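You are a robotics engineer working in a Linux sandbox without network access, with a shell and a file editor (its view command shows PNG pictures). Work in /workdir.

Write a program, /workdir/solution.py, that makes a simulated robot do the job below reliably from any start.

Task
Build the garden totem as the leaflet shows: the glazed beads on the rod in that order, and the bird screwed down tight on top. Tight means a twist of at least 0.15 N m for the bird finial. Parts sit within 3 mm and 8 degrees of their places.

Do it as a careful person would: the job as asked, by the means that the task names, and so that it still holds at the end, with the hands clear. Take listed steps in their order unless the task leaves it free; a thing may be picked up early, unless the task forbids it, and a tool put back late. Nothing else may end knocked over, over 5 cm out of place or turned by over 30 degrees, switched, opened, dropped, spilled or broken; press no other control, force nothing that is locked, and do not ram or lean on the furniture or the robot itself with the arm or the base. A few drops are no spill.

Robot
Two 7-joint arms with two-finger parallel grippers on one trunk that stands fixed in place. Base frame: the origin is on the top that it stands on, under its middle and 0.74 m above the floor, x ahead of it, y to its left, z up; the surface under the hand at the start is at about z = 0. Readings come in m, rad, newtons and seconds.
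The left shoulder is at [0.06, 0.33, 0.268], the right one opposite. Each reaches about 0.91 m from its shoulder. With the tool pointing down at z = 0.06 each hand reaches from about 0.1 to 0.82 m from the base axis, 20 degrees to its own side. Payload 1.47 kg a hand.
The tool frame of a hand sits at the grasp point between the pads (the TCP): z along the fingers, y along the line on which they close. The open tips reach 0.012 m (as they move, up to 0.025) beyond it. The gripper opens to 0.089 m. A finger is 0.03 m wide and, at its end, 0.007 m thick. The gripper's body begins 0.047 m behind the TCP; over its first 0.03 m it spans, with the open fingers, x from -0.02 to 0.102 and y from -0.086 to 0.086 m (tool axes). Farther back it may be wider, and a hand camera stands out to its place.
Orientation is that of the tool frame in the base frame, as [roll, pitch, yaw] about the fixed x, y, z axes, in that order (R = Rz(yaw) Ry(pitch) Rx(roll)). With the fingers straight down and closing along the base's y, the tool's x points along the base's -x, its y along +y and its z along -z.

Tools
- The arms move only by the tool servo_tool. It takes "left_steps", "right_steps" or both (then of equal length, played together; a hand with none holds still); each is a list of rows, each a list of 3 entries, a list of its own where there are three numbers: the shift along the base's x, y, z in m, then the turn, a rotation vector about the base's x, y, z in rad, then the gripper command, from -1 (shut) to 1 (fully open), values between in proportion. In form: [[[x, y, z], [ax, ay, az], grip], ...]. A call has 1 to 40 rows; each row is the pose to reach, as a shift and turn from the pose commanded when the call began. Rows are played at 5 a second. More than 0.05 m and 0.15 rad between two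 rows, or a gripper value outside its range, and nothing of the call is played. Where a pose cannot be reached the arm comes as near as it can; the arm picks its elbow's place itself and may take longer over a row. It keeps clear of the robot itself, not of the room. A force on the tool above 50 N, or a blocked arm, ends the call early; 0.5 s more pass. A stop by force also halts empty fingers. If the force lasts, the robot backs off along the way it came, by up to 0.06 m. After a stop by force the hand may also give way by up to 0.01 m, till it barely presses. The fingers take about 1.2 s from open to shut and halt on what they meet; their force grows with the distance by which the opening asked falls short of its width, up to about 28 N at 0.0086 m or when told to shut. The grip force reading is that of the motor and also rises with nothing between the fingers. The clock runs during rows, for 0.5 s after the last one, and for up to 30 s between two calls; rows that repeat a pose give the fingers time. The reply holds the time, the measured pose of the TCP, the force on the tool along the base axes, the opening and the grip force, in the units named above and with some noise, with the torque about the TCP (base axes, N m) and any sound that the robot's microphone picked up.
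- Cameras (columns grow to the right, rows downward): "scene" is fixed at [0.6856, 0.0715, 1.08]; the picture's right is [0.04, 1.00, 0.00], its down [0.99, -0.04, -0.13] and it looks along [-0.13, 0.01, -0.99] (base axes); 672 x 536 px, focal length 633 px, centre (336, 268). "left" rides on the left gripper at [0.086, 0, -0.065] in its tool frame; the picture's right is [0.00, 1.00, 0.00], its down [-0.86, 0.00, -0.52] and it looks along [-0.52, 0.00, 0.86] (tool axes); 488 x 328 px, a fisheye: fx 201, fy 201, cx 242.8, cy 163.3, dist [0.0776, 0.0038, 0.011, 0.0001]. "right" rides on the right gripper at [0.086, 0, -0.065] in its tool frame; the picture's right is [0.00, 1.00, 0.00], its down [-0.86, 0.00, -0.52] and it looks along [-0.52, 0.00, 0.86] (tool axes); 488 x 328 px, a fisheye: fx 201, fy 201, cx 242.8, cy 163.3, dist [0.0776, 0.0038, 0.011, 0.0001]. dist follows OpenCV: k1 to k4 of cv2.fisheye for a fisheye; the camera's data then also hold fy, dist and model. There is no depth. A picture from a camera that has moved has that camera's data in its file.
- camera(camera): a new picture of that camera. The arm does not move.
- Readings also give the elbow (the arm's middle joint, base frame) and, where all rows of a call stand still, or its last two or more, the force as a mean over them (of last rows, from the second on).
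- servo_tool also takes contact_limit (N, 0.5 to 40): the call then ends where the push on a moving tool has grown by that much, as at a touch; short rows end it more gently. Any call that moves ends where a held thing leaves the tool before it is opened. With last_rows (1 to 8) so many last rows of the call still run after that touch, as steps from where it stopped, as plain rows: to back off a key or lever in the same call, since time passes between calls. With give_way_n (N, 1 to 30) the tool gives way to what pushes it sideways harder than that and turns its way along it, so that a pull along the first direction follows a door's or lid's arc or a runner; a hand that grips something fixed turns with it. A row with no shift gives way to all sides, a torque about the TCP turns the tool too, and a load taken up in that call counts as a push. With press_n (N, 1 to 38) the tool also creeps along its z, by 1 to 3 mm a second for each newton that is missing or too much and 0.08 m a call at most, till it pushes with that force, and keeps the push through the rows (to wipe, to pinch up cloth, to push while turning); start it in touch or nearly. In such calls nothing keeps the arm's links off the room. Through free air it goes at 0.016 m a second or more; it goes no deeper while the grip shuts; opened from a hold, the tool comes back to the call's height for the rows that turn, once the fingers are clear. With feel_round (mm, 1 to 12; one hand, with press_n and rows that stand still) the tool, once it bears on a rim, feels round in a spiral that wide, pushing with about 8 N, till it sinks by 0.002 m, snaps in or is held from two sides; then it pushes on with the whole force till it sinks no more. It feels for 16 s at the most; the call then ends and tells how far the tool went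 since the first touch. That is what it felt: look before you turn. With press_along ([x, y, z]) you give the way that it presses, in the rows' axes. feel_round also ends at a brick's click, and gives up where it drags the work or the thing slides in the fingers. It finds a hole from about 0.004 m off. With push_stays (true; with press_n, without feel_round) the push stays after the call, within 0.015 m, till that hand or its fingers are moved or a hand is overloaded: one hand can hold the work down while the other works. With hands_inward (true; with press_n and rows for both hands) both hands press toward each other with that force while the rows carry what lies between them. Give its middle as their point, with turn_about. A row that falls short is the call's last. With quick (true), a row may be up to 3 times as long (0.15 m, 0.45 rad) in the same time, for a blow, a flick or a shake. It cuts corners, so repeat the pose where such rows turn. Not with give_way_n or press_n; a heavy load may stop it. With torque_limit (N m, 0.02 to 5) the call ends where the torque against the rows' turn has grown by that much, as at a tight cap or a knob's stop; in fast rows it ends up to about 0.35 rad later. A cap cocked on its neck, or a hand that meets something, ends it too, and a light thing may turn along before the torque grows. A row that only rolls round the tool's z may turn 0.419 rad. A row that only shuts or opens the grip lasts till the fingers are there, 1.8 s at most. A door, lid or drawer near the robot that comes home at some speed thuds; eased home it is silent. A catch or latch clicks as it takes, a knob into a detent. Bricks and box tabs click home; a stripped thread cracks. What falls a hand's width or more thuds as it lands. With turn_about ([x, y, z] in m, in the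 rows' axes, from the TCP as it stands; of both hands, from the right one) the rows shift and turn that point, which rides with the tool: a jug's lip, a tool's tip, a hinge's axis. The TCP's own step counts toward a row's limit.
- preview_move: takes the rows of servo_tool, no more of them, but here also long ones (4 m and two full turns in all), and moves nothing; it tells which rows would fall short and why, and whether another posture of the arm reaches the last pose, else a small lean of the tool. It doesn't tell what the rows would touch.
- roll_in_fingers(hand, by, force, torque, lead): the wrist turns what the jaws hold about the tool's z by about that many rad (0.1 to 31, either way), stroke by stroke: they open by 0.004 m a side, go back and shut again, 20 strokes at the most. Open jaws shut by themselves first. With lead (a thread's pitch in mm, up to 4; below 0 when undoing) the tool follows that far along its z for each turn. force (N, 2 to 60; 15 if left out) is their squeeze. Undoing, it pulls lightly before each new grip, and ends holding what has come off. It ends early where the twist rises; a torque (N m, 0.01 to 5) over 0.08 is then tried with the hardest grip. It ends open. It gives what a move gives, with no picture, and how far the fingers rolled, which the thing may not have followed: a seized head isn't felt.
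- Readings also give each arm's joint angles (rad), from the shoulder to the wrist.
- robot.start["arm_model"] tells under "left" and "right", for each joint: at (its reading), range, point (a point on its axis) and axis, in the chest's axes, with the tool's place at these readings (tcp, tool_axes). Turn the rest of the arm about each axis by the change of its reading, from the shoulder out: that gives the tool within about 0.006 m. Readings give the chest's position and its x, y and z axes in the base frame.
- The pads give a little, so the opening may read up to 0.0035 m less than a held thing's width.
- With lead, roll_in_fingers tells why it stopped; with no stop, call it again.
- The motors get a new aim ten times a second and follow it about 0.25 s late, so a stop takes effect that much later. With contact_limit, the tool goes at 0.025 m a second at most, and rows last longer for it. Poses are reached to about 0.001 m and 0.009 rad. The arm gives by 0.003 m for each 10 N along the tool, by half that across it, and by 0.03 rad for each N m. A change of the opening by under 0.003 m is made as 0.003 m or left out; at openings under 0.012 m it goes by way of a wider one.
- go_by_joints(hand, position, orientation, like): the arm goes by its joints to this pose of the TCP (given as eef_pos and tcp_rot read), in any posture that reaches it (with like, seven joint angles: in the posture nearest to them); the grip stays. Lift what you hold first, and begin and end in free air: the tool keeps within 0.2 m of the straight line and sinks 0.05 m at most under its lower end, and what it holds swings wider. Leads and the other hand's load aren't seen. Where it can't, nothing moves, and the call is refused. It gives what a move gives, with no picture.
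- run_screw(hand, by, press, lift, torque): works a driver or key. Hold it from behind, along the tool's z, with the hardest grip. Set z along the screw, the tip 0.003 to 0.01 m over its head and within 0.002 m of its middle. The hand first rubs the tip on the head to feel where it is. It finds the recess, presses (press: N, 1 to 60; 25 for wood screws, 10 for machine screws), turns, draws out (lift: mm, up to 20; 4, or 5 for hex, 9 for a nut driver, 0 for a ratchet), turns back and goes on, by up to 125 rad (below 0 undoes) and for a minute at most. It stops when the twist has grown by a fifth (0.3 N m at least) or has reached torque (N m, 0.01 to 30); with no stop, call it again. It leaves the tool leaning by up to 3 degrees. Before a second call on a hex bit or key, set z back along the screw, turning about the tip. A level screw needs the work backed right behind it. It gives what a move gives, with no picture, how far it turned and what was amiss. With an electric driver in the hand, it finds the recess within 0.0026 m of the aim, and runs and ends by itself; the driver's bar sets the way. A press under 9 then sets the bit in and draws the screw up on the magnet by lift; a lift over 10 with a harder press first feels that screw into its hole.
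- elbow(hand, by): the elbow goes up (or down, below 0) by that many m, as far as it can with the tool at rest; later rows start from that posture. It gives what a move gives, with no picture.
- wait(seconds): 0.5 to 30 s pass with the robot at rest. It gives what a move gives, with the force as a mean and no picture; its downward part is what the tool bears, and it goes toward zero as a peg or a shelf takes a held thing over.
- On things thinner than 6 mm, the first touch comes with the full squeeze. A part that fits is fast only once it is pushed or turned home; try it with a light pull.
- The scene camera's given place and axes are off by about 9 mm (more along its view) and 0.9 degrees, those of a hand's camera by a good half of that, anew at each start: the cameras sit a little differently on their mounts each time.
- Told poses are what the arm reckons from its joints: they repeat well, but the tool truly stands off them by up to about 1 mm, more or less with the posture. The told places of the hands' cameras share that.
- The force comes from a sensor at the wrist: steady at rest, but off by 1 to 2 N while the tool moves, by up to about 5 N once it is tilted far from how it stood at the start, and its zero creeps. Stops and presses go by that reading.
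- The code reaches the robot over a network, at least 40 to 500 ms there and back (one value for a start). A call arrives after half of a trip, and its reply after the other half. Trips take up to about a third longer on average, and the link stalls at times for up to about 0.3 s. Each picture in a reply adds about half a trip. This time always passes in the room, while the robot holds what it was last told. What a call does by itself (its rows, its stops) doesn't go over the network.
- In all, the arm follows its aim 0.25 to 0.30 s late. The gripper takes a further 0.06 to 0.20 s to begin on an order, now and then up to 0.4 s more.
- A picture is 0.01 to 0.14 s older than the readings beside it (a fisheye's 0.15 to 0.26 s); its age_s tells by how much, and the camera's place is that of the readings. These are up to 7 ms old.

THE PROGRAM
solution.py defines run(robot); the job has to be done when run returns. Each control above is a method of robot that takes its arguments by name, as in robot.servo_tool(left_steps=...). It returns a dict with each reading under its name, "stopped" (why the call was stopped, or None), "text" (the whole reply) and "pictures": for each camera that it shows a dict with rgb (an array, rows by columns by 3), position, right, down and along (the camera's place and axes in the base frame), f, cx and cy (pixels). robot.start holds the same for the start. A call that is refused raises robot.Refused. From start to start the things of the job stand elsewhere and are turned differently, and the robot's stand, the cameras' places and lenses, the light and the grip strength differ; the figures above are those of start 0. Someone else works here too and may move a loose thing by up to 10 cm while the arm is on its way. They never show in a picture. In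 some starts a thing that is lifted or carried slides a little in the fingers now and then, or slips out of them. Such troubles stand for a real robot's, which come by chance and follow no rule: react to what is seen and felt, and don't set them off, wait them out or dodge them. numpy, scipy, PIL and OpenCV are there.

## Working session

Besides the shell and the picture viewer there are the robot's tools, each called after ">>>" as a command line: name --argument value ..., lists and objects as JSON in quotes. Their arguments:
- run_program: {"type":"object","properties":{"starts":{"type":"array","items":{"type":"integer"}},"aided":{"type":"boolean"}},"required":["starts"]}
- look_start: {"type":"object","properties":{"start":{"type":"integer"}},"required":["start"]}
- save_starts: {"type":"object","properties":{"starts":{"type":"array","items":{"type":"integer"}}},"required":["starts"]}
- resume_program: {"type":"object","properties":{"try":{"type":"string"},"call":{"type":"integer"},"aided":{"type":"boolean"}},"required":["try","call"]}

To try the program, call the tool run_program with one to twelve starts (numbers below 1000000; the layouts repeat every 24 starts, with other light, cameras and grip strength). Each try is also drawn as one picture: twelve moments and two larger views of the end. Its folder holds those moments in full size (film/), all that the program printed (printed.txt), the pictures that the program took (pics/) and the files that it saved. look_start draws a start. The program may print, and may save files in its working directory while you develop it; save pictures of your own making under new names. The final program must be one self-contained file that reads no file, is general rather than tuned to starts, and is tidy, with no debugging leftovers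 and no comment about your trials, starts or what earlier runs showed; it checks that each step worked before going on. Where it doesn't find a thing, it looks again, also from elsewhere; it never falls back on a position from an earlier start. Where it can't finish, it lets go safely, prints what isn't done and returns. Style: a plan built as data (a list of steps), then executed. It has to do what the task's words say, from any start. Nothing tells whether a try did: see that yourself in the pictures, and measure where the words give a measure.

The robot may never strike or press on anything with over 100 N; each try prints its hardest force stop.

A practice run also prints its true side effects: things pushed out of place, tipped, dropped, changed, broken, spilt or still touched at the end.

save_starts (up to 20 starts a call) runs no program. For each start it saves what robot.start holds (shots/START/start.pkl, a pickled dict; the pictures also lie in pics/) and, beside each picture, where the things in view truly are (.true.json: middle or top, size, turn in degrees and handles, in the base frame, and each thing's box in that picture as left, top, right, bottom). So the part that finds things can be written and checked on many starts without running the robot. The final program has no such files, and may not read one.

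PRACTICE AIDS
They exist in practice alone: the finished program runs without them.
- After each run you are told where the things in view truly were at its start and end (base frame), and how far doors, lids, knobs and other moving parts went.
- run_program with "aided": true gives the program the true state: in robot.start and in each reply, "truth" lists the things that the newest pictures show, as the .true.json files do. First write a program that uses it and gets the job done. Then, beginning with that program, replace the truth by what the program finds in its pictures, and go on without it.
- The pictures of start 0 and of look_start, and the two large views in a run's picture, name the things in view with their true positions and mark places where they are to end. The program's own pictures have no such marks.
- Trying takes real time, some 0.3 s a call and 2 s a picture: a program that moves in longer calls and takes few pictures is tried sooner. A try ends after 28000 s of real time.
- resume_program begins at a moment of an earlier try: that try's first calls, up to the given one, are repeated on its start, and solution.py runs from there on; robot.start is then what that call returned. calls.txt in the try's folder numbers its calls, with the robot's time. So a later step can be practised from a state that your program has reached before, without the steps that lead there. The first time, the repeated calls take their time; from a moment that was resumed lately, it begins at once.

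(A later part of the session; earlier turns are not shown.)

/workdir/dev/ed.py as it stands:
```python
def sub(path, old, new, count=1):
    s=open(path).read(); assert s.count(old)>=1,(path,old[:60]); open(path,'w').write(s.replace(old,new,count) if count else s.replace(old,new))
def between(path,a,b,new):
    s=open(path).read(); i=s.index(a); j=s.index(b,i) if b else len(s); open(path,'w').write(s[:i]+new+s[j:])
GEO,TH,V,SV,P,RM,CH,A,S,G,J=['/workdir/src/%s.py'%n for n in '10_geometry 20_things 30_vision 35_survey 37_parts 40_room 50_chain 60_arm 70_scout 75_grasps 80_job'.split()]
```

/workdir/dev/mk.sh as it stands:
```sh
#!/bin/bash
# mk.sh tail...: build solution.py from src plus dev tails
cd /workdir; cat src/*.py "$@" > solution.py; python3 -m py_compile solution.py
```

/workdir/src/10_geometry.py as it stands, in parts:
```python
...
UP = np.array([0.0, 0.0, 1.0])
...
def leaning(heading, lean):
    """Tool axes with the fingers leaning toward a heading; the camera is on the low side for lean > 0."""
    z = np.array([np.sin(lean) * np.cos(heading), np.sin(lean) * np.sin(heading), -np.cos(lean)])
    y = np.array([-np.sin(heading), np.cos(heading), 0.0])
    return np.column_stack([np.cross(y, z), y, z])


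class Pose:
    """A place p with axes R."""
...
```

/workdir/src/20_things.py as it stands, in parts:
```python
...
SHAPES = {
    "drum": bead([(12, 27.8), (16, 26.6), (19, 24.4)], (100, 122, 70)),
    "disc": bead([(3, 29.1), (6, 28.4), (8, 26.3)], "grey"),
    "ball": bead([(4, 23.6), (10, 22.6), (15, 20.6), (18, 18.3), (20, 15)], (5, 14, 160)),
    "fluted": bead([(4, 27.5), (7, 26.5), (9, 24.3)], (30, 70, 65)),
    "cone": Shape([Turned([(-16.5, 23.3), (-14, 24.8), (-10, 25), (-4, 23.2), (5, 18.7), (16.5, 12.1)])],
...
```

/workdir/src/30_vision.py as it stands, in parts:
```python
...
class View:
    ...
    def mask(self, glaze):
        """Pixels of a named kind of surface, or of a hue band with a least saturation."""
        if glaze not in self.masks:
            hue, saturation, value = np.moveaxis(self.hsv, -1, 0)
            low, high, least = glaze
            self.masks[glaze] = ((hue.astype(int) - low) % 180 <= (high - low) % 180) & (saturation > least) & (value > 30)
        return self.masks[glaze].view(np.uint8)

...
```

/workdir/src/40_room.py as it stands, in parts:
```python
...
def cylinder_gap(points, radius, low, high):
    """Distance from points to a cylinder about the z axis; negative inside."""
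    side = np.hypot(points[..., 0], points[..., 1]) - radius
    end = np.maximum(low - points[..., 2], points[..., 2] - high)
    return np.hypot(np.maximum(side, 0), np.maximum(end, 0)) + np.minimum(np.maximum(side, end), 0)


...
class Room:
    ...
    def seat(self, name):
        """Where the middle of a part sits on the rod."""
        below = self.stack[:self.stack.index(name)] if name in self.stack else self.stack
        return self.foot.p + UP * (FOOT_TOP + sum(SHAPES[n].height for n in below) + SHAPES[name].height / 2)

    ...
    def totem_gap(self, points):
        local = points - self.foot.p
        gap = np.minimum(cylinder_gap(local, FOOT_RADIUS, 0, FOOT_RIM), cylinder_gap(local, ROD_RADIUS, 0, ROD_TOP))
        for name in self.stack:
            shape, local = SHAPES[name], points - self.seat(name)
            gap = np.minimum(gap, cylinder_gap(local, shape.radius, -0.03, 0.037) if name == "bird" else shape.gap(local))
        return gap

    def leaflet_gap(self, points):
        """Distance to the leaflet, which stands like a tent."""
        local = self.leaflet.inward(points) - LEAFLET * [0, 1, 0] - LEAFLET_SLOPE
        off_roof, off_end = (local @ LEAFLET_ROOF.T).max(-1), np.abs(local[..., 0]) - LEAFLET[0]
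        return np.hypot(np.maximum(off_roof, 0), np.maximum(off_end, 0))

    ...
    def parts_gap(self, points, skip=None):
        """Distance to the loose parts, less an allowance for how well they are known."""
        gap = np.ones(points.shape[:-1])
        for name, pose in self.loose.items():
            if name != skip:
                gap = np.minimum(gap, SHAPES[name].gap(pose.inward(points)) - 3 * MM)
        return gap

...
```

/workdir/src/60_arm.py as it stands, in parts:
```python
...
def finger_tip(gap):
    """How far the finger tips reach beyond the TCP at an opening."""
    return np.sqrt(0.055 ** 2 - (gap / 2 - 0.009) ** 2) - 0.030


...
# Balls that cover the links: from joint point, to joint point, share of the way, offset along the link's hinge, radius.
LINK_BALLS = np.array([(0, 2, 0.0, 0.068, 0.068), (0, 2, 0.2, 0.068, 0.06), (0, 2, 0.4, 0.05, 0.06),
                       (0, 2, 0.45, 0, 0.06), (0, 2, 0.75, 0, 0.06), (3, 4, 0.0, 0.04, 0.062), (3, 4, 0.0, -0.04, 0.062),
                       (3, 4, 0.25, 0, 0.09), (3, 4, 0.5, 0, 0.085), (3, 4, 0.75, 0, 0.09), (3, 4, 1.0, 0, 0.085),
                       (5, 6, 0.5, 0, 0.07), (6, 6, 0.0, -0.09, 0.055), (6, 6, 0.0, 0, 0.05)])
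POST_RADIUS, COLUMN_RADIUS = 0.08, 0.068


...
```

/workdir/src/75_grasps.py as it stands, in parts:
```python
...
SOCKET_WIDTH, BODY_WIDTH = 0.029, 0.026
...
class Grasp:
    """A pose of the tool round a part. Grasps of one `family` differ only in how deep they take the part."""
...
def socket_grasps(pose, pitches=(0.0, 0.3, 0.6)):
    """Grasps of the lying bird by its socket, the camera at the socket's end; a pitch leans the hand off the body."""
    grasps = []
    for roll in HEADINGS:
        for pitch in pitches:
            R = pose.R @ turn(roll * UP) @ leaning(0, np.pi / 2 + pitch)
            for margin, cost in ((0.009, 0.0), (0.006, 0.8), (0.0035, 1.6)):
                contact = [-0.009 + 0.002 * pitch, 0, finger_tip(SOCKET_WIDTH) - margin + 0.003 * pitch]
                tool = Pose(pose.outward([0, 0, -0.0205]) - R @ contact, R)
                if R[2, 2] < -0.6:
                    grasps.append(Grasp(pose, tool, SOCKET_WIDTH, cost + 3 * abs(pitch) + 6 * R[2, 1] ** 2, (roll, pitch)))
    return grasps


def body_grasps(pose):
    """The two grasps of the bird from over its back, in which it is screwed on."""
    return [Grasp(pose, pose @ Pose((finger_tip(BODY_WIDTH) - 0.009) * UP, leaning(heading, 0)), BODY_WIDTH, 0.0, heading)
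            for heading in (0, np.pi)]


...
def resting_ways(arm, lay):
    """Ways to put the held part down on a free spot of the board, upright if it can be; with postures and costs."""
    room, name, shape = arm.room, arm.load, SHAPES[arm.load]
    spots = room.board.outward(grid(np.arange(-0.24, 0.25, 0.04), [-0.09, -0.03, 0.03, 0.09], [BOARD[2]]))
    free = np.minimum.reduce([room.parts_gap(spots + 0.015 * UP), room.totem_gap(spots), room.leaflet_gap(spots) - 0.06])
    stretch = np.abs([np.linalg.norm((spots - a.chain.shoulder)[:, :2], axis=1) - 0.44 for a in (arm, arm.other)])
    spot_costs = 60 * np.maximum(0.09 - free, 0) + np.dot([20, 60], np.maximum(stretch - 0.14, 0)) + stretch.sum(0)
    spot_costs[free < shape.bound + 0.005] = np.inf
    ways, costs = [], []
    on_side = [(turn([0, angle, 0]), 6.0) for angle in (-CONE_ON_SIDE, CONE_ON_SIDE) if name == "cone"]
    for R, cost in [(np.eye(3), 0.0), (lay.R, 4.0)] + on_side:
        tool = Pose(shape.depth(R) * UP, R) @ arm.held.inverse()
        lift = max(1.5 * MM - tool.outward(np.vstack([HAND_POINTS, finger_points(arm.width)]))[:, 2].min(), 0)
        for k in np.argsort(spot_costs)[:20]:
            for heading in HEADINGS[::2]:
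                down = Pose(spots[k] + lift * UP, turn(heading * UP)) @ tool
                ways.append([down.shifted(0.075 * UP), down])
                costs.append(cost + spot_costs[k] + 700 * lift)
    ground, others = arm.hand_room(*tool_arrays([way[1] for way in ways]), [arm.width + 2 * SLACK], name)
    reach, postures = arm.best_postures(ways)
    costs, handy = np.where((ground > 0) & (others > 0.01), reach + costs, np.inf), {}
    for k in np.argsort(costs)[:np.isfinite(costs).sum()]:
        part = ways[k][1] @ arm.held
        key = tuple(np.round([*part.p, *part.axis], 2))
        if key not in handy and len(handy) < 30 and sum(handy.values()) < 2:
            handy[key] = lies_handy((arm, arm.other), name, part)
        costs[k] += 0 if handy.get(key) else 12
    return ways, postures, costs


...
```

```bash
cd /workdir && python - <<'EOF'
exec(open('dev/ed.py').read())
sub(V,'''            self.masks[glaze] = ((hue.astype(int) - low) % 180 <= (high - low) % 180) & (saturation > least) & (value > 30)
''','''            in_band = (hue.astype(int) - low) % 180 <= (high - low) % 180
            self.masks[glaze] = in_band & (saturation > least) & (value > 30)
''')
sub(RM,'''            shape, local = SHAPES[name], points - self.seat(name)
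            gap = np.minimum(gap, cylinder_gap(local, shape.radius, -0.03, 0.037) if name == "bird" else shape.gap(local))
''','''            shape, local = SHAPES[name], points - self.seat(name)
            to_part = cylinder_gap(local, shape.radius, -0.03, 0.037) if name == "bird" else shape.gap(local)
            gap = np.minimum(gap, to_part)
''')
between(A,"LINK_BALLS = np.array(","POST_RADIUS,",'''LINK_BALLS = np.array([(0, 2, 0.0, 0.068, 0.068), (0, 2, 0.2, 0.068, 0.06), (0, 2, 0.4, 0.05, 0.06),
                       (0, 2, 0.45, 0, 0.06), (0, 2, 0.75, 0, 0.06),
                       (3, 4, 0.0, 0.04, 0.062), (3, 4, 0.0, -0.04, 0.062),
                       (3, 4, 0.25, 0, 0.09), (3, 4, 0.5, 0, 0.085), (3, 4, 0.75, 0, 0.09), (3, 4, 1.0, 0, 0.085),
                       (5, 6, 0.5, 0, 0.07), (6, 6, 0.0, -0.09, 0.055), (6, 6, 0.0, 0, 0.05)])
''')
sub(G,'''                if R[2, 2] < -0.6:
                    grasps.append(Grasp(pose, tool, SOCKET_WIDTH, cost + 3 * abs(pitch) + 6 * R[2, 1] ** 2, (roll, pitch)))
''','''                cost += 3 * abs(pitch) + 6 * R[2, 1] ** 2
                if R[2, 2] < -0.6:
                    grasps.append(Grasp(pose, tool, SOCKET_WIDTH, cost, (roll, pitch)))
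''')
sub(G,'''    return [Grasp(pose, pose @ Pose((finger_tip(BODY_WIDTH) - 0.009) * UP, leaning(heading, 0)), BODY_WIDTH, 0.0, heading)
            for heading in (0, np.pi)]
''','''    place = (finger_tip(BODY_WIDTH) - 0.009) * UP
    return [Grasp(pose, pose @ Pose(place, leaning(heading, 0)), BODY_WIDTH, 0.0, heading) for heading in (0, np.pi)]
''')
sub(G,'''    free = np.minimum.reduce([room.parts_gap(spots + 0.015 * UP), room.totem_gap(spots), room.leaflet_gap(spots) - 0.06])
''','''    free = np.minimum.reduce([room.parts_gap(spots + 0.015 * UP), room.totem_gap(spots),
                              room.leaflet_gap(spots) - 0.06])
''')
EOF
dev/mk.sh; awk 'length>120{print FILENAME":"FNR": "length}' src/*.py; cat dev/t_job.py; cat dev/tail_job.py
```

```text
# planner test: the whole job on the kinematic fake, vision replaced by the truth
exec(open('/workdir/dev/lib.py').read()); exec(open('/workdir/dev/fake.py').read())
class V:
    def __init__(s,a): s.pose=a.pose@Pose(EYE)
    def __bool__(s): return True
Arm.view=lambda a:V(a)
def true_pose(n,t,room,sign=1):
    p=np.array(t['centre']); tilt=np.radians(t['tilt']); Z=turn([0,0,np.radians(t['yaw'])])
    if t['tilt']>60: return Pose(p,Z@turn([sign*tilt,0,0]))
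    l=room.board.inward(p); k=np.argmax(np.abs(l[:2])-BOARD[:2]); out=room.board.R[:,k]*np.sign(l[k])
    return Pose(p,turn(unit(np.cross(UP,out))*tilt))
class FF:
    def __init__(s,shape,pose,*a,**k): s.pose=pose; s.quality=s.worst=1
Fit=FF
Scout.note_parts=lambda s,v:None
Scout.sight_foot=lambda s,v:True
def locate(s,n):
    vs=[]
    for k in range(2):
        v=s.look_by_any(s.room.loose[n].p,.19,.85,vs)
        if v is None: raise Trouble('no look')
        vs.append(v)
    return s.room.loose[n]
Scout.locate=locate
Scout.on_rod=lambda s,n,v:FF(0,Pose(s.room.seat(n),turn([0,0,rng.uniform(0,6)])))
def survey(s):
    for a in s.arms:
        if a.pose.p[2]<.3: a.shift((.3-a.pose.p[2])*UP)
    for a in sorted(s.arms,key=lambda a:np.linalg.norm(a.pose.p-s.room.foot.p)): a.park()
    s.room.leaflet_doubt=.01
Job.survey=survey
out=[]
_close=Job.close_on
def close_on(s,arm,name,g):
    ground,others=arm.hand_room(g.tool.p[None],g.tool.R[None],[g.width,g.width+2*SLACK],name)
    f=g.family; out.append('%s:%s%s c%.1f g%.0f o%.0f'%(name[:4],arm.name[0],('%d'%round(np.degrees(f[1])) if name!='bird' and not isinstance(f[0],str) else str(f)[:22] if isinstance(f,tuple) and isinstance(f[0],str) else ''),g.cost,ground[0]*1e3,min(others[0]*1e3,99)))
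    _close(s,arm,name,g)
Job.close_on=close_on
_set=Arm.set_gap
def set_gap(a,g):
    _set(a,g)
    if g==0: a.robot.rd[a.name+'_finger_gap']=a.readings[a.name+'_finger_gap']=a.robot.hold[a.name]=a.width if a.width<OPEN else BODY_WIDTH
    else: a.robot.hold.pop(a.name,None)
Arm.set_gap=set_gap
_st=Fake.servo_tool
def st(s,**k):
    r=_st(s,**k); h='left' if 'left_steps' in k else 'right'
    if h in s.hold: r[h+'_finger_gap']=s.rd[h+'_finger_gap']=s.hold[h]
    if 'torque_limit' in k or (k.get('contact_limit')==4): r['stopped']='x'
    return r
Fake.servo_tool=st
def roll(a,angle,sink=0,**k):
    q=a.q; q[6]+=a.chain.wrist_sense*angle; a.robot.setq(a.name,q); a.readings.update(a.robot.rd); a.robot.rd[a.name+'_ft_torque']=[0,0,1]; return bool(k)
Arm.roll=roll
def set_on_rod(s,arm,depth):
    way=s.face_rod(arm); arm.way_out=[way[1],way[0]]; arm.slide(way[1],way[1].shifted(-(HOVER+depth)*UP)); return arm.wrench
Job.set_on_rod=set_on_rod
_pd=Job.put_down
def pd(s,a): n=a.load; _pd(s,a); P=s.room.loose[n]; P.p[2]+=.006; out.append('DOWN tilt%d'%np.degrees(P.tilt))
Job.put_down=pd
ATTEMPTS=2
def one(s,sign=1,mess=None,only=None):
    global rng
    rng=np.random.default_rng(s); S,T=shot(s); r=Fake(S); r.hold={}; job=Job(r); room=job.room; room.__dict__.update(true_room(T).__dict__)
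    for n in room.loose: room.loose[n]=true_pose(n,T[n],room,sign)
    if mess: mess(room)
    out.clear(); t=time.time()
    for k,step in enumerate(build_plan(job)):
        if only and 0<k<7 and step[2] not in only: room.stack.append(step[2]); del room.loose[step[2]]; continue
        if only and k==7 and 'bird' not in only: break
        if not carry_out(job,*step): out.append('FAILED '+step[0]); break
    print(s,sign,' | '.join(out),'legs',r.legs,'t %.0f'%(time.time()-t),flush=True)
if __name__=='__main__':
    for s in eval(sys.argv[1]): one(s,int(sys.argv[2]) if len(sys.argv)>2 else 1)
_run=run
def wrap(cls,name,after,tag=None):
    f=getattr(cls,name)
    def g(s,*a,**k):
        spy=s.robot
        if tag: old=spy.tag; spy.tag=tag(*a); vprint('>>',spy.tag,'t=%.0f'%spy.last['t'],'call',spy.n)
        pre=after(s,spy,a,None,True) if after else None
        try: r=f(s,*a,**k)
        finally:
            if tag: spy.tag=old
        if after: after(s,spy,a,r,False)
        return r
    setattr(cls,name,g)
def mm(v): return (np.asarray(v)*1e3).round(1)
def terr(spy,n,p): return mm(p-spy.truth[n]['centre']) if n in spy.truth else None
_fits=[]
_Fit=Fit
class Fit(_Fit):
    def __init__(s,*a,**k): _Fit.__init__(s,*a,**k); _fits.append(s); del _fits[:-3]
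def a_foot(s,spy,a,r,pre):
    if not pre: vprint('## foot',r,a[0].camera.name,'q %.2f'%_fits[-1].quality,'err',terr(spy,'foot',_fits[-1].pose.p+.12*UP),'kept',terr(spy,'foot',s.room.foot.p+.12*UP))
wrap(Scout,'sight_foot',a_foot)
def a_loc(s,spy,a,r,pre):
    if not pre: vprint('## locate',a[0],r.p,'err',terr(spy,a[0],r.p),'tilt %.0f'%np.degrees(r.tilt),spy.truth.get(a[0],{}).get('tilt'))
wrap(Scout,'locate',a_loc,lambda n:'locate '+n)
def a_rod(s,spy,a,r,pre):
    if not pre: vprint('## on_rod',a[0],len(a[1]),r and ('q %.2f'%r.quality,mm(r.pose.p-s.room.seat(a[0])),'true',terr(spy,a[0],s.room.seat(a[0]))))
wrap(Scout,'on_rod',a_rod)
def a_close(s,spy,a,r,pre):
    arm,n,g=a
    if pre: vprint('## grasp',n,arm.name,np.round(g.family,2) if not isinstance(g.family,tuple) or not isinstance(g.family[0],str) else g.family,'cost %.1f'%g.cost,'prefit q %.2f'%max(f.quality for f in _fits[-(3 if spy.tag.startswith('hand') else 1):]),terr(spy,n,g.part.p))
    else: vprint('## gap',n,mm(arm.gap-g.width),'miss',mm(arm.pose.p-g.tool.p))
wrap(Job,'close_on',a_close)
def a_survey(s,spy,a,r,pre):
    if not pre: vprint('## survey foot',[terr(spy,'foot',x.camera.foot.p+.12*UP) for x in s.arms])
wrap(Job,'survey',a_survey,lambda:'cal')
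def a_set(s,spy,a,r,pre):
    if pre: s._n=spy.n
    else: vprint('## entered',a[0].load,'calls',spy.n-s._n,'off',mm((a[0].pose@a[0].held).p-s.room.foot.p)[:2])
wrap(Job,'set_on_rod',a_set)
for n in('take','put_down','hand_over','set_on_rod','lower','tighten','grip_on_rod','run_down'):
    wrap(Job,n,None,lambda *a,n=n:n+' '+str(getattr(a[0],'load',None) or (a[1] if len(a)>1 else '')))
def a_seek(s,spy,a,r,pre):
    if not pre: vprint('## seek q %.2f'%_fits[-1].quality,terr(spy,'foot',s.room.foot.p+.12*UP))
wrap(Scout,'seek_foot',a_seek,lambda a:'seek')
wrap(Job,'confirm',None,lambda n,*a:'confirm '+n)
_call=Arm.call
def call(s,tool,**k):
    r=_call(s,tool,**k); spy=s.robot
    if s.load and s.load in spy.truth and spy.fresh:
        P=s.pose@s.held; e=mm((spy.truth[s.load]['centre']-P.p)@s.pose.R); t=(spy.truth[s.load].get('tilt') or 0)-np.degrees(P.tilt)
        if np.linalg.norm(np.r_[e,t/2]-getattr(s,'_e',0))>2.2: vprint('## slid',s.load,spy.tag,'call',spy.n,e,'tilt %.0f'%t); s._e=np.r_[e,t/2]
    if not s.load: s._e=0
    return r
Arm.call=call
_fd=Arm.feel_down
def feel_down(s,*a,**k):
    r=_fd(s,*a,**k)
    if s.load=='bird': vprint('## peck z %.1f'%(s.pose.p[2]*1e3),bool(r))
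    return r
Arm.feel_down=feel_down
_roll=Arm.roll
def roll(s,a,*k,**kk):
    r=_roll(s,a,*k,**kk); T=s.robot.truth
    if a>0: vprint('## roll %.2f'%a,[(T[n]['centre'],T[n]['yaw'],T[n]['tilt']) for n in('foot','bird')],s.robot.fresh,s.pose.p,s.wrench.ravel().round(2).tolist())
    return r
Arm.roll=roll
def run(robot):
    spy=Spy(robot)
    try: _run(spy)
    finally:
        print('t',spy.last['t'],'calls',spy.n,'pics',len(spy.log),'cpu %.0f'%time.process_time()); spy.save()
```

```bash
cd /workdir && export OMP_NUM_THREADS=1; (timeout 550 python dev/t_job.py "[0,1,3,4,5,6,7,8,9,10,11,12]" > /tmp/a.txt 2>&1 &) ; timeout 550 python dev/t_job.py "[13,14,15,16,17,18,19,20,21,22,23,26,31]" > /tmp/b.txt 2>&1; sleep 5; cat /tmp/a.txt /tmp/b.txt | cut -c1-250
```

```text
0 1 drum:l50 c0.8 g6 o22 | disc:r40 c3.4 g1 o79 | ball:l-75 c2.1 g5 o12 | flut:l33 c2.6 g2 o58 | cone:l-30 c2.1 g5 o99 | barr:r0 c0.5 g4 o70 | bird:l c0.2 g4 o99 | bird:r c0.0 g91 o99 legs 57 t 15
1 1 drum:l40 c1.5 g5 o14 | disc:r40 c3.5 g1 o15 | ball:r40 c1.2 g3 o99 | flut:l-60 c1.2 g3 o24 | cone:l33 c3.7 g2 o17 | barr:l0 c0.5 g4 o99 | bird:l c0.0 g7 o99 | bird:r c0.0 g128 o99 legs 57 t 14
3 1 drum:l50 c0.5 g8 o36 | disc:l40 c3.4 g1 o99 | ball:l40 c1.7 g7 o11 | flut:l33 c1.4 g3 o59 | cone:l33 c3.7 g2 o29 | barr:l-15 c1.0 g5 o99 | bird:l c0.0 g7 o99 | bird:r c0.0 g58 o99 | DOWN tilt0 | bird:l c0.0 g18 o99 legs 60 t 16
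4 1 drum:l40 c0.9 g6 o86 | disc:r40 c1.9 g3 o51 | ball:r40 c3.3 g1 o80 | flut:l33 c2.5 g2 o64 | cone:l33 c3.7 g2 o23 | barr:r0 c0.5 g4 o99 | bird:l c0.0 g6 o99 | bird:r c0.0 g88 o86 legs 54 t 14
5 1 drum:l40 c1.3 g5 o30 | disc:r40 c3.7 g1 o14 | ball:r40 c1.2 g3 o39 | flut:l33 c2.5 g2 o75 | cone:r-30 c3.6 g2 o99 | barr:r0 c0.6 g4 o99 | bird:l c0.2 g7 o14 | bird:r c0.0 g143 o99 legs 51 t 13
6 1 drum:l40 c1.4 g5 o46 | disc:r40 c3.4 g1 o50 | ball:r40 c1.3 g3 o36 | flut:l33 c2.5 g2 o76 | cone:r-30 c3.6 g2 o99 | barr:r0 c0.6 g4 o99 | bird:l c0.0 g5 o29 | bird:r c0.0 g98 o82 legs 61 t 10
7 1 drum:l40 c0.4 g7 o32 | disc:r40 c3.3 g1 o82 | ball:r40 c1.3 g3 o31 | flut:l33 c2.5 g2 o99 | cone:l33 c3.7 g2 o82 | barr:r90 c0.5 g4 o84 | bird:l c0.0 g6 o99 | bird:r c0.0 g109 o99 legs 60 t 14
8 1 drum:r40 c3.0 g9 o5 | disc:r40 c3.4 g1 o75 | ball:r40 c1.1 g3 o18 | flut:r33 c2.6 g2 o81 | cone:r33 c3.8 g2 o27 | barr:l33 c1.1 g4 o86 | bird:r('ends', -1, np.float6 c1.9 g2 o49 | DOWN tilt78 | bird:r c1.5 g2 o26 | bird:l c0.0 g128 o99 legs 57 t 
9 1 drum:l40 c1.0 g6 o23 | disc:l40 c3.7 g4 o3 | ball:l40 c1.3 g3 o94 | flut:l33 c2.6 g2 o25 | cone:l33 c3.7 g2 o24 | barr:l0 c0.5 g4 o99 | bird:l c0.0 g6 o99 | bird:r c0.0 g79 o99 | DOWN tilt0 | bird:l c0.0 g18 o99 legs 57 t 16
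10 1 drum:l40 c1.9 g6 o11 | disc:r0 c1.6 g3 o79 | DOWN tilt0 | disc:l40 c5.3 g1 o7 | ball:r40 c0.4 g6 o99 | flut:l33 c2.6 g2 o27 | cone:l33 c3.7 g2 o20 | barr:l0 c0.5 g4 o99 | bird:l c0.0 g6 o17 | bird:r c0.0 g107 o78 legs 68 t 17
11 1 drum:l40 c1.0 g7 o25 | disc:r40 c3.4 g1 o35 | ball:r40 c1.4 g3 o40 | flut:l33 c2.6 g2 o87 | cone:l33 c2.2 g5 o28 | barr:r0 c0.5 g4 o44 | bird:l c0.0 g6 o99 | bird:r c0.0 g96 o99 legs 62 t 13
12 1 drum:l40 c1.3 g5 o36 | disc:l40 c3.4 g1 o99 | ball:l40 c1.5 g3 o36 | flut:l33 c2.5 g2 o20 | cone:l33 c3.7 g2 o24 | barr:l0 c0.5 g4 o99 | bird:r c0.5 g3 o99 | bird:l c0.0 g119 o99 legs 51 t 11
13 1 drum:l40 c2.6 g3 o28 | disc:l40 c1.2 g5 o20 | ball:l40 c1.1 g3 o33 | flut:l33 c2.5 g2 o50 | cone:r33 c3.7 g2 o85 | barr:l75 c0.6 g5 o29 | bird:l c2.2 g3 o99 | bird:r c0.0 g104 o99 | DOWN tilt0 | bird:l c0.0 g18 o99 legs 67 t 17
14 1 drum:r40 c1.0 g6 o17 | disc:l-45 c3.1 g1 o36 | DOWN tilt0 | disc:r40 c3.3 g2 o28 | ball:r40 c1.1 g3 o17 | flut:r-60 c1.2 g3 o76 | cone:r-30 c2.1 g8 o89 | barr:r15 c1.0 g5 o99 | bird:r c1.9 g3 o99 | DOWN tilt82 | bird:r c0.5 g3 o64 | bird:l c0.0 
15 1 drum:l40 c1.3 g5 o22 | disc:l15 c2.3 g2 o43 | DOWN tilt0 | disc:l40 c3.3 g1 o17 | ball:l40 c1.3 g3 o26 | flut:l33 c2.5 g2 o32 | cone:l-30 c2.1 g8 o99 | barr:l15 c1.0 g5 o99 | bird:l c0.0 g7 o95 | bird:r c0.0 g99 o99 | DOWN tilt0 | bird:l c0.0 g1
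16 1 drum:l40 c1.3 g5 o18 | disc:r0 c1.6 g3 o19 | DOWN tilt0 | disc:l40 c3.4 g1 o25 | ball:r40 c1.4 g3 o49 | flut:l33 c2.5 g2 o51 | cone:r33 c2.1 g8 o99 | barr:r0 c0.6 g4 o99 | bird:l c0.0 g7 o99 | bird:r c0.0 g91 o99 legs 68 t 18
17 1 drum:l40 c1.4 g5 o36 | disc:r40 c3.3 g1 o64 | ball:r40 c1.4 g3 o16 | flut:r33 c0.6 g5 o24 | cone:l33 c3.7 g2 o28 | barr:r0 c0.5 g4 o99 | bird:l c0.0 g7 o99 | bird:r c0.0 g106 o99 legs 62 t 14
18 1 drum:l40 c1.4 g5 o38 | disc:r40 c3.4 g1 o34 | ball:r40 c1.4 g3 o26 | flut:l-45 c2.8 g2 o36 | cone:l33 c3.7 g2 o99 | barr:r0 c0.8 g4 o94 | bird:l c2.2 g3 o12 | bird:r c0.0 g114 o99 legs 56 t 14
19 1 drum:l40 c0.5 g9 o34 | disc:l40 c1.8 g3 o25 | ball:l40 c1.3 g3 o33 | flut:l33 c2.7 g2 o14 | cone:l33 c3.7 g2 o99 | barr:l-15 c0.9 g5 o99 | bird:l c0.0 g7 o99 | bird:r c0.0 g27 o99 | DOWN tilt0 | bird:l c0.0 g18 o99 legs 56 t 17
20 1 drum:l40 c1.4 g5 o26 | disc:l50 c1.0 g4 o35 | ball:l40 c1.4 g3 o16 | flut:l33 c2.6 g2 o31 | cone:l-30 c2.1 g5 o99 | barr:l0 c0.6 g4 o99 | bird:l c1.7 g3 o36 | bird:r c0.0 g103 o99 | DOWN tilt0 | bird:l c0.0 g18 o99 legs 63 t 23
21 1 drum:l40 c1.2 g6 o40 | disc:r0 c1.6 g3 o17 | DOWN tilt0 | disc:r40 c3.4 g1 o48 | ball:l40 c1.3 g3 o24 | flut:l33 c2.6 g2 o54 | cone:r-30 c3.6 g2 o43 | barr:l15 c0.9 g5 o30 | bird:l c0.0 g5 o99 | bird:r c0.0 g107 o78 legs 69 t 17
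22 1 drum:l40 c1.4 g5 o31 | disc:r40 c3.3 g1 o29 | ball:l40 c1.1 g3 o19 | flut:l33 c2.6 g2 o45 | cone:l-30 c3.6 g2 o99 | barr:l15 c2.1 g3 o99 | bird:l c0.0 g7 o77 | bird:r c0.0 g116 o99 legs 60 t 13
23 1 drum:l40 c0.9 g6 o29 | disc:r40 c1.4 g3 o72 | ball:r40 c1.4 g3 o28 | flut:l40 c0.7 g4 o20 | cone:r-30 c2.2 g5 o99 | barr:l-90 c4.1 g3 o6 | bird:l c1.6 g2 o99 | bird:r c0.0 g106 o79 legs 63 t 15
26 1 drum:l40 c1.0 g6 o18 | disc:l40 c2.7 g2 o19 | ball:l40 c1.1 g3 o70 | flut:l33 c2.5 g2 o85 | cone:l33 c3.7 g2 o99 | barr:l-45 c1.4 g4 o99 | bird:r c1.8 g3 o99 | bird:l c0.0 g86 o99 legs 53 t 13
31 1 drum:l40 c0.4 g7 o32 | disc:r40 c3.3 g1 o82 | ball:r40 c1.3 g3 o31 | flut:l33 c2.5 g2 o99 | cone:l33 c3.7 g2 o82 | barr:r90 c0.5 g4 o84 | bird:l c0.0 g6 o99 | bird:r c0.0 g109 o99 legs 60 t 15
```

```bash
cd /workdir && dev/mk.sh dev/devtools.py dev/tail_job.py
```

```text
(no output)
```

>>> run_program --starts '[141,170,172,174,177,179,180,183,185,186,187,190]' --aided true

```text
start 141: the program ran to its end; ended at 782 s after 409 calls; force stops 0; side effects: none; picture: runs/028_start141/film.png
truly, at the start (base frame, m): ribbed drum bead middle [0.551, 0.322, 0.031], turned -8.0 degrees; disc bead middle [0.334, -0.04, 0.02], turned -8.0 degrees; ball bead middle [0.57, 0.051, 0.032], turned 42.0 degrees; fluted bead middle [0.426, 0.364, 0.021], turned -114.0 degrees; cone bead middle [0.431, -0.034, 0.029], turned 29.0 degrees; barrel bead middle [0.552, 0.13, 0.025], turned 160.0 degrees; bird finial middle [0.621, 0.225, 0.015], turned -29.0 degrees; lozenge bead middle [0.385, -0.155, 0.029], turned 90.0 degrees; garden totem leaflet middle [0.181, 0.033, 0.133], turned 91.0 degrees; totem foot middle [0.435, 0.09, 0.12], turned 90.0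 degrees; totem ware board middle [0.455, 0.09, 0.006], turned 90.0 degrees
truly, at the end (base frame, m): ribbed drum bead middle [0.435, 0.09, 0.063], turned 7.0 degrees; disc bead middle [0.435, 0.09, 0.09], turned 52.0 degrees; ball bead middle [0.436, 0.09, 0.118], turned 26.0 degrees; fluted bead middle [0.436, 0.091, 0.147], turned 156.0 degrees; cone bead middle [0.435, 0.09, 0.172], turned 28.0 degrees; barrel bead middle [0.436, 0.09, 0.202], turned 159.0 degrees; bird finial middle [0.435, 0.091, 0.242], turned -50.0 degrees
The totem is built and the bird is tight.
t 782.1 calls 409 pics 55 cpu 26

start 170: the program ran to its end; ended at 814 s after 401 calls; force stops 0; side effects: none; picture: runs/028_start170/film.png
truly, at the start (base frame, m): ribbed drum bead middle [0.485, 0.332, 0.031], turned 82.0 degrees; disc bead middle [0.67, 0.359, 0.016], turned 79.0 degrees; ball bead middle [0.719, 0.247, 0.032], turned 160.0 degrees; fluted bead middle [0.372, 0.22, 0.021], turned -106.0 degrees; cone bead middle [0.572, 0.316, 0.029], turned 148.0 degrees; barrel bead middle [0.895, 0.284, 0.013], turned -115.0 degrees; bird finial middle [0.212, 0.172, 0.014], turned 12.0 degrees; garden totem leaflet middle [0.567, -0.101, 0.133], turned -171.0 degrees; totem foot middle [0.56, 0.185, 0.12], turned 180.0 degrees; totem ware board middle [0.56, 0.205, 0.006], turned 180.0 degrees; lozenge bead middle [0.805, 0.135, 0.029], turned 180.0 degrees
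truly, at the end (base frame, m): ribbed drum bead middle [0.561, 0.185, 0.063], turned 126.0 degrees; disc bead middle [0.561, 0.183, 0.09], turned 74.0 degrees; ball bead middle [0.561, 0.184, 0.118], turned 158.0 degrees; fluted bead middle [0.561, 0.184, 0.147], turned -165.0 degrees; cone bead middle [0.561, 0.184, 0.172], turned 162.0 degrees; barrel bead middle [0.561, 0.184, 0.202], turned -67.0 degrees; bird finial middle [0.561, 0.184, 0.242], turned 69.0 degrees; garden totem leaflet middle [0.567, -0.101, 0.133], turned -171.0 degrees
The totem is built and the bird is tight.
t 814.2 calls 401 pics 53 cpu 24

start 172: the program ran to its end; ended at 762 s after 401 calls; force stops 0; side effects: none; picture: runs/028_start172/film.png
truly, at the start (base frame, m): ribbed drum bead middle [0.574, 0.005, 0.031], turned -110.0 degrees; disc bead middle [0.537, -0.328, 0.018], turned -131.0 degrees; ball bead middle [0.62, -0.144, 0.02], turned -62.0 degrees; fluted bead middle [0.397, 0.149, 0.021], turned 107.0 degrees; cone bead middle [0.414, 0.33, 0.017], turned -139.0 degrees; barrel bead middle [0.477, -0.131, 0.025], turned 144.0 degrees; bird finial middle [0.334, 0.276, 0.026], turned -76.0 degrees; totem foot middle [0.435, -0.01, 0.12], turned 90.0 degrees; garden totem leaflet middle [0.168, -0.045, 0.133], turned 89.0 degrees; lozenge bead middle [0.385, -0.255, 0.029], turned 90.0 degrees; totem ware board middle [0.455, -0.01, 0.006], turned 90.0 degrees
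truly, at the end (base frame, m): ribbed drum bead middle [0.435, -0.009, 0.063], turned -110.0 degrees; disc bead middle [0.435, -0.009, 0.09], turned 130.0 degrees; ball bead middle [0.435, -0.009, 0.118], turned 27.0 degrees; fluted bead middle [0.436, -0.008, 0.147], turned 120.0 degrees; cone bead middle [0.436, -0.009, 0.172], turned -140.0 degrees; barrel bead middle [0.435, -0.01, 0.202], turned 157.0 degrees; bird finial middle [0.435, -0.009, 0.242], turned -64.0 degrees
The totem is built and the bird is tight.
t 761.8 calls 401 pics 55 cpu 23

start 174: the program ran to its end; ended at 695 s after 340 calls; force stops 0; side effects: none; picture: runs/028_start174/film.png
truly, at the start (base frame, m): ribbed drum bead middle [0.501, 0.149, 0.031], turned 128.0 degrees; disc bead middle [0.594, -0.239, 0.02], turned 162.0 degrees; ball bead middle [0.472, -0.162, 0.032], turned 138.0 degrees; fluted bead middle [0.589, 0.068, 0.021], turned -81.0 degrees; cone bead middle [0.56, -0.09, 0.029], turned 93.0 degrees; barrel bead middle [0.565, -0.378, 0.013], turned -5.0 degrees; bird finial middle [0.285, 0.263, 0.014], turned 18.0 degrees; totem foot middle [0.435, -0.01, 0.12], turned 90.0 degrees; garden totem leaflet middle [0.173, -0.004, 0.133], turned 87.0 degrees; lozenge bead middle [0.385, -0.255, 0.029], turned 90.0 degrees; totem ware board middle [0.455, -0.01, 0.006], turned 90.0 degrees
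truly, at the end (base frame, m): ribbed drum bead middle [0.434, -0.011, 0.063], turned 99.0 degrees; disc bead middle [0.434, -0.01, 0.09], turned -138.0 degrees; ball bead middle [0.435, -0.01, 0.118], turned 123.0 degrees; fluted bead middle [0.435, -0.011, 0.147], turned -67.0 degrees; cone bead middle [0.435, -0.011, 0.173], turned 94.0 degrees; barrel bead middle [0.435, -0.011, 0.202], turned 101.0 degrees; bird finial middle [0.285, 0.263, 0.014], turned 18.0 degrees
Trouble in the step 'screw the bird down tight': neither hand can get at the bird
Trouble in the step 'screw the bird down tight': neither hand can get at the bird
Trouble in the step 'screw the bird down tight': neither hand can get at the bird
Trouble in the step 'screw the bird down tight': neither hand can get at the bird
Trouble in the step 'screw the bird down tight': neither hand can get at the bird
Trouble in the step 'screw the bird down tight': neither hand can get at the bird
Trouble in the step 'screw the bird down tight': neither hand can get at the bird
Trouble in the step 'screw the bird down tight': neither hand can get at the bird
Trouble in the step 'screw the bird down tight': neither hand can get at the bird
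Trouble in the step 'screw the bird down tight': neither hand can get at the bird
Not done: screw the bird down tight
t 694.6 calls 340 pics 64 cpu 29

start 177: the program ran to its end; ended at 760 s after 405 calls; force stops 0; side effects: none; picture: runs/028_start177/film.png
truly, at the start (base frame, m): ribbed drum bead middle [0.338, 0.343, 0.031], turned 130.0 degrees; disc bead middle [0.692, 0.358, 0.016], turned 90.0 degrees; ball bead middle [0.693, 0.213, 0.032], turned -130.0 degrees; fluted bead middle [0.284, 0.249, 0.021], turned 123.0 degrees; cone bead middle [0.458, 0.331, 0.029], turned -165.0 degrees; barrel bead middle [0.559, 0.341, 0.025], turned 153.0 degrees; bird finial middle [0.402, 0.167, 0.026], turned 35.0 degrees; garden totem leaflet middle [0.597, -0.114, 0.133], turned 177.0 degrees; totem foot middle [0.56, 0.185, 0.12], turned 180.0 degrees; totem ware board middle [0.56, 0.205, 0.006], turned 180.0 degrees
truly, at the end (base frame, m): ribbed drum bead middle [0.561, 0.184, 0.063], turned 114.0 degrees; disc bead middle [0.561, 0.185, 0.09], turned 91.0 degrees; ball bead middle [0.56, 0.184, 0.118], turned -131.0 degrees; fluted bead middle [0.561, 0.185, 0.147], turned -147.0 degrees; cone bead middle [0.561, 0.184, 0.172], turned -121.0 degrees; barrel bead middle [0.561, 0.184, 0.202], turned 62.0 degrees; bird finial middle [0.56, 0.185, 0.242], turned 38.0 degrees; garden totem leaflet middle [0.597, -0.114, 0.133], turned 177.0 degrees
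The totem is built and the bird is tight.
t 760.1 calls 405 pics 56 cpu 25

start 179: the program ran to its end; ended at 766 s after 402 calls; force stops 0; side effects: none; picture: runs/028_start179/film.png
truly, at the start (base frame, m): ribbed drum bead middle [0.615, 0.367, 0.026], turned -36.0 degrees; disc bead middle [0.494, -0.2, 0.02], turned -175.0 degrees; ball bead middle [0.593, -0.154, 0.032], turned 85.0 degrees; fluted bead middle [0.484, 0.392, 0.021], turned -108.0 degrees; cone bead middle [0.611, 0.181, 0.024], turned 112.0 degrees; barrel bead middle [0.472, -0.113, 0.025], turned -140.0 degrees; bird finial middle [0.581, 0.065, 0.026], turned -31.0 degrees; lozenge bead middle [0.385, -0.155, 0.029], turned 90.0 degrees; garden totem leaflet middle [0.185, 0.015, 0.133], turned 87.0 degrees; totem foot middle [0.435, 0.09, 0.12], turned 90.0 degrees; totem ware board middle [0.455, 0.09, 0.006], turned 90.0 degrees
truly, at the end (base frame, m): ribbed drum bead middle [0.436, 0.091, 0.063], turned -39.0 degrees; disc bead middle [0.436, 0.091, 0.09], turned -141.0 degrees; ball bead middle [0.436, 0.09, 0.118], turned -97.0 degrees; fluted bead middle [0.436, 0.09, 0.147], turned -153.0 degrees; cone bead middle [0.436, 0.09, 0.172], turned 2.0 degrees; barrel bead middle [0.435, 0.091, 0.202], turned 149.0 degrees; bird finial middle [0.436, 0.091, 0.242], turned -86.0 degrees
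The totem is built and the bird is tight.
t 765.7 calls 401 pics 52 cpu 23

start 180: the program ran to its end; ended at 829 s after 411 calls; force stops 0; side effects: none; picture: runs/028_start180/film.png
truly, at the start (base frame, m): ribbed drum bead middle [0.693, 0.076, 0.031], turned 67.0 degrees; disc bead middle [0.714, 0.297, 0.02], turned 93.0 degrees; ball bead middle [0.584, 0.069, 0.032], turned 13.0 degrees; fluted bead middle [0.415, 0.149, 0.021], turned -88.0 degrees; cone bead middle [0.424, 0.223, 0.029], turned 17.0 degrees; barrel bead middle [0.489, 0.303, 0.025], turned 63.0 degrees; bird finial middle [0.22, 0.165, 0.014], turned -81.0 degrees; garden totem leaflet middle [0.542, -0.122, 0.133], turned -171.0 degrees; totem foot middle [0.56, 0.185, 0.12], turned 180.0 degrees; totem ware board middle [0.56, 0.205, 0.006], turned 180.0 degrees
truly, at the end (base frame, m): ribbed drum bead middle [0.561, 0.185, 0.063], turned 67.0 degrees; disc bead middle [0.56, 0.184, 0.09], turned 92.0 degrees; ball bead middle [0.56, 0.184, 0.118], turned 50.0 degrees; fluted bead middle [0.561, 0.184, 0.147], turned -129.0 degrees; cone bead middle [0.562, 0.185, 0.172], turned 32.0 degrees; barrel bead middle [0.56, 0.185, 0.202], turned 12.0 degrees; bird finial middle [0.56, 0.185, 0.242], turned 38.0 degrees; garden totem leaflet middle [0.542, -0.122, 0.133], turned -171.0 degrees
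Trouble in the step 'put the barrel bead on the rod': the fingers did not close on the barrel as expected
The totem is built and the bird is tight.
t 828.5 calls 411 pics 56 cpu 24

start 183: the program ran to its end; ended at 891 s after 472 calls; force stops 0; side effects: none; picture: runs/028_start183/film.png
truly, at the start (base frame, m): ribbed drum bead middle [0.7, 0.08, 0.031], turned 133.0 degrees; disc bead middle [0.7, 0.197, 0.02], turned -145.0 degrees; ball bead middle [0.739, 0.368, 0.02], turned -72.0 degrees; fluted bead middle [0.342, 0.314, 0.021], turned -122.0 degrees; cone bead middle [0.528, 0.367, 0.023], turned -21.0 degrees; barrel bead middle [0.819, 0.329, 0.025], turned -72.0 degrees; bird finial middle [0.305, 0.184, 0.026], turned 91.0 degrees; garden totem leaflet middle [0.594, -0.112, 0.133], turned -169.0 degrees; totem foot middle [0.56, 0.185, 0.12], turned 180.0 degrees; totem ware board middle [0.56, 0.205, 0.006], turned 180.0 degrees
truly, at the end (base frame, m): ribbed drum bead middle [0.561, 0.184, 0.063], turned 161.0 degrees; disc bead middle [0.561, 0.184, 0.09], turned 126.0 degrees; ball bead middle [0.561, 0.186, 0.118], turned -93.0 degrees; fluted bead middle [0.561, 0.184, 0.147], turned 164.0 degrees; cone bead middle [0.561, 0.185, 0.172], turned -72.0 degrees; barrel bead middle [0.562, 0.185, 0.202], turned -128.0 degrees; bird finial middle [0.561, 0.185, 0.242], turned 11.0 degrees; garden totem leaflet middle [0.594, -0.112, 0.133], turned -169.0 degrees
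Trouble in the step 'screw the bird down tight': the bird has slipped out of the fingers
The totem is built and the bird is tight.
t 890.6 calls 472 pics 61 cpu 28

start 185: the program ran to its end; ended at 840 s after 428 calls; force stops 0; side effects: none; picture: runs/028_start185/film.png
truly, at the start (base frame, m): ribbed drum bead middle [0.35, 0.146, 0.031], turned -168.0 degrees; disc bead middle [0.586, -0.205, 0.02], turned -135.0 degrees; ball bead middle [0.35, -0.173, 0.032], turned -177.0 degrees; fluted bead middle [0.613, -0.017, 0.016], turned 153.0 degrees; cone bead middle [0.345, 0.291, 0.029], turned -33.0 degrees; barrel bead middle [0.562, -0.094, 0.025], turned 176.0 degrees; bird finial middle [0.464, 0.277, 0.026], turned 71.0 degrees; totem foot middle [0.435, -0.01, 0.12], turned 90.0 degrees; totem ware board middle [0.455, -0.01, 0.006], turned 90.0 degrees; garden totem leaflet middle [0.176, 0.032, 0.133], turned 91.0 degrees; lozenge bead middle [0.385, -0.255, 0.029], turned 90.0 degrees
truly, at the end (base frame, m): ribbed drum bead middle [0.436, -0.01, 0.063], turned -112.0 degrees; disc bead middle [0.436, -0.009, 0.09], turned -132.0 degrees; ball bead middle [0.436, -0.01, 0.118], turned 122.0 degrees; fluted bead middle [0.435, -0.009, 0.147], turned 108.0 degrees; cone bead middle [0.435, -0.01, 0.172], turned 25.0 degrees; barrel bead middle [0.436, -0.009, 0.202], turned 160.0 degrees; bird finial middle [0.435, -0.01, 0.242], turned 85.0 degrees
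Trouble in the step 'put the disc bead on the rod': the disc has slipped out of the fingers
The totem is built and the bird is tight.
t 839.8 calls 427 pics 58 cpu 30

start 186: the program ran to its end; ended at 744 s after 401 calls; force stops 0; side effects: none; picture: runs/028_start186/film.png
truly, at the start (base frame, m): ribbed drum bead middle [0.337, 0.246, 0.031], turned -60.0 degrees; disc bead middle [0.545, -0.197, 0.02], turned 10.0 degrees; ball bead middle [0.316, -0.076, 0.032], turned 145.0 degrees; fluted bead middle [0.591, 0.205, 0.021], turned -45.0 degrees; cone bead middle [0.576, 0.118, 0.029], turned 50.0 degrees; barrel bead middle [0.565, -0.075, 0.025], turned -145.0 degrees; bird finial middle [0.292, 0.378, 0.015], turned 153.0 degrees; lozenge bead middle [0.385, -0.155, 0.029], turned 90.0 degrees; totem foot middle [0.435, 0.09, 0.12], turned 90.0 degrees; totem ware board middle [0.455, 0.09, 0.006], turned 90.0 degrees; garden totem leaflet middle [0.159, 0.038, 0.133], turned 89.0 degrees
truly, at the end (base frame, m): ribbed drum bead middle [0.435, 0.09, 0.063], turned -59.0 degrees; disc bead middle [0.436, 0.09, 0.09], turned 70.0 degrees; ball bead middle [0.436, 0.09, 0.118], turned 84.0 degrees; fluted bead middle [0.436, 0.091, 0.147], turned -77.0 degrees; cone bead middle [0.436, 0.09, 0.172], turned 35.0 degrees; barrel bead middle [0.436, 0.09, 0.202], turned -85.0 degrees; bird finial middle [0.436, 0.091, 0.242], turned -53.0 degrees
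The totem is built and the bird is tight.
t 744.2 calls 401 pics 52 cpu 21

start 187: the program ran to its end; ended at 765 s after 412 calls; force stops 2, the hardest at 55 N; side effects: none; picture: runs/028_start187/film.png
truly, at the start (base frame, m): ribbed drum bead middle [0.444, 0.365, 0.026], turned -96.0 degrees; disc bead middle [0.826, 0.349, 0.019], turned -126.0 degrees; ball bead middle [0.683, 0.081, 0.032], turned 116.0 degrees; fluted bead middle [0.294, 0.237, 0.021], turned -74.0 degrees; cone bead middle [0.598, 0.337, 0.029], turned -89.0 degrees; barrel bead middle [0.756, 0.215, 0.025], turned -49.0 degrees; bird finial middle [0.322, 0.308, 0.026], turned -15.0 degrees; totem foot middle [0.56, 0.185, 0.12], turned -180.0 degrees; totem ware board middle [0.56, 0.205, 0.006], turned -180.0 degrees
truly, at the end (base frame, m): ribbed drum bead middle [0.562, 0.185, 0.063], turned -149.0 degrees; disc bead middle [0.561, 0.184, 0.09], turned -114.0 degrees; ball bead middle [0.561, 0.184, 0.118], turned 160.0 degrees; fluted bead middle [0.561, 0.184, 0.147], turned 1.0 degrees; cone bead middle [0.561, 0.184, 0.172], turned -61.0 degrees; barrel bead middle [0.561, 0.185, 0.202], turned -84.0 degrees; bird finial middle [0.561, 0.184, 0.242], turned 40.0 degrees; garden totem leaflet middle [0.581, -0.111, 0.133], turned -174.0 degrees
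Trouble in the step 'find the foot and the parts': the right arm was stopped (right hand): the force on the tool passed its limit at 55 N (the readings are from after the stop); the commanded pose is now the measured one
Trouble in the step 'find the foot and the parts': the right arm was stopped (right hand): the force on the tool passed its limit at 55 N (the readings are from after the stop); the commanded pose is now the measured one
The totem is built and the bird is tight.
t 765.2 calls 412 pics 56 cpu 27

start 190: the program ran to its end; ended at 928 s after 441 calls; force stops 0; side effects: none; picture: runs/028_start190/film.png
truly, at the start (base frame, m): ribbed drum bead middle [0.336, 0.241, 0.031], turned 54.0 degrees; disc bead middle [0.491, -0.174, 0.02], turned -55.0 degrees; ball bead middle [0.594, 0.116, 0.032], turned -109.0 degrees; fluted bead middle [0.589, 0.344, 0.021], turned -130.0 degrees; cone bead middle [0.543, 0.237, 0.029], turned 9.0 degrees; barrel bead middle [0.613, 0.052, 0.013], turned -118.0 degrees; bird finial middle [0.331, 0.379, 0.026], turned -180.0 degrees; totem foot middle [0.435, 0.09, 0.12], turned 90.0 degrees; lozenge bead middle [0.385, -0.155, 0.029], turned 90.0 degrees; totem ware board middle [0.455, 0.09, 0.006], turned 90.0 degrees; garden totem leaflet middle [0.167, 0.011, 0.133], turned 88.0 degrees
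truly, at the end (base frame, m): ribbed drum bead middle [0.44, 0.092, 0.063], turned -63.0 degrees; disc bead middle [0.439, 0.091, 0.09], turned -87.0 degrees; ball bead middle [0.44, 0.09, 0.118], turned -138.0 degrees; fluted bead middle [0.439, 0.09, 0.147], turned -116.0 degrees; cone bead middle [0.439, 0.09, 0.172], turned -21.0 degrees; barrel bead middle [0.439, 0.091, 0.202], turned -74.0 degrees; bird finial middle [0.439, 0.091, 0.242], turned -83.0 degrees
Trouble in the step 'put the disc bead on the rod': the disc sticks on the rod
The totem is built and the bird is tight.
t 927.9 calls 440 pics 56 cpu 24
```

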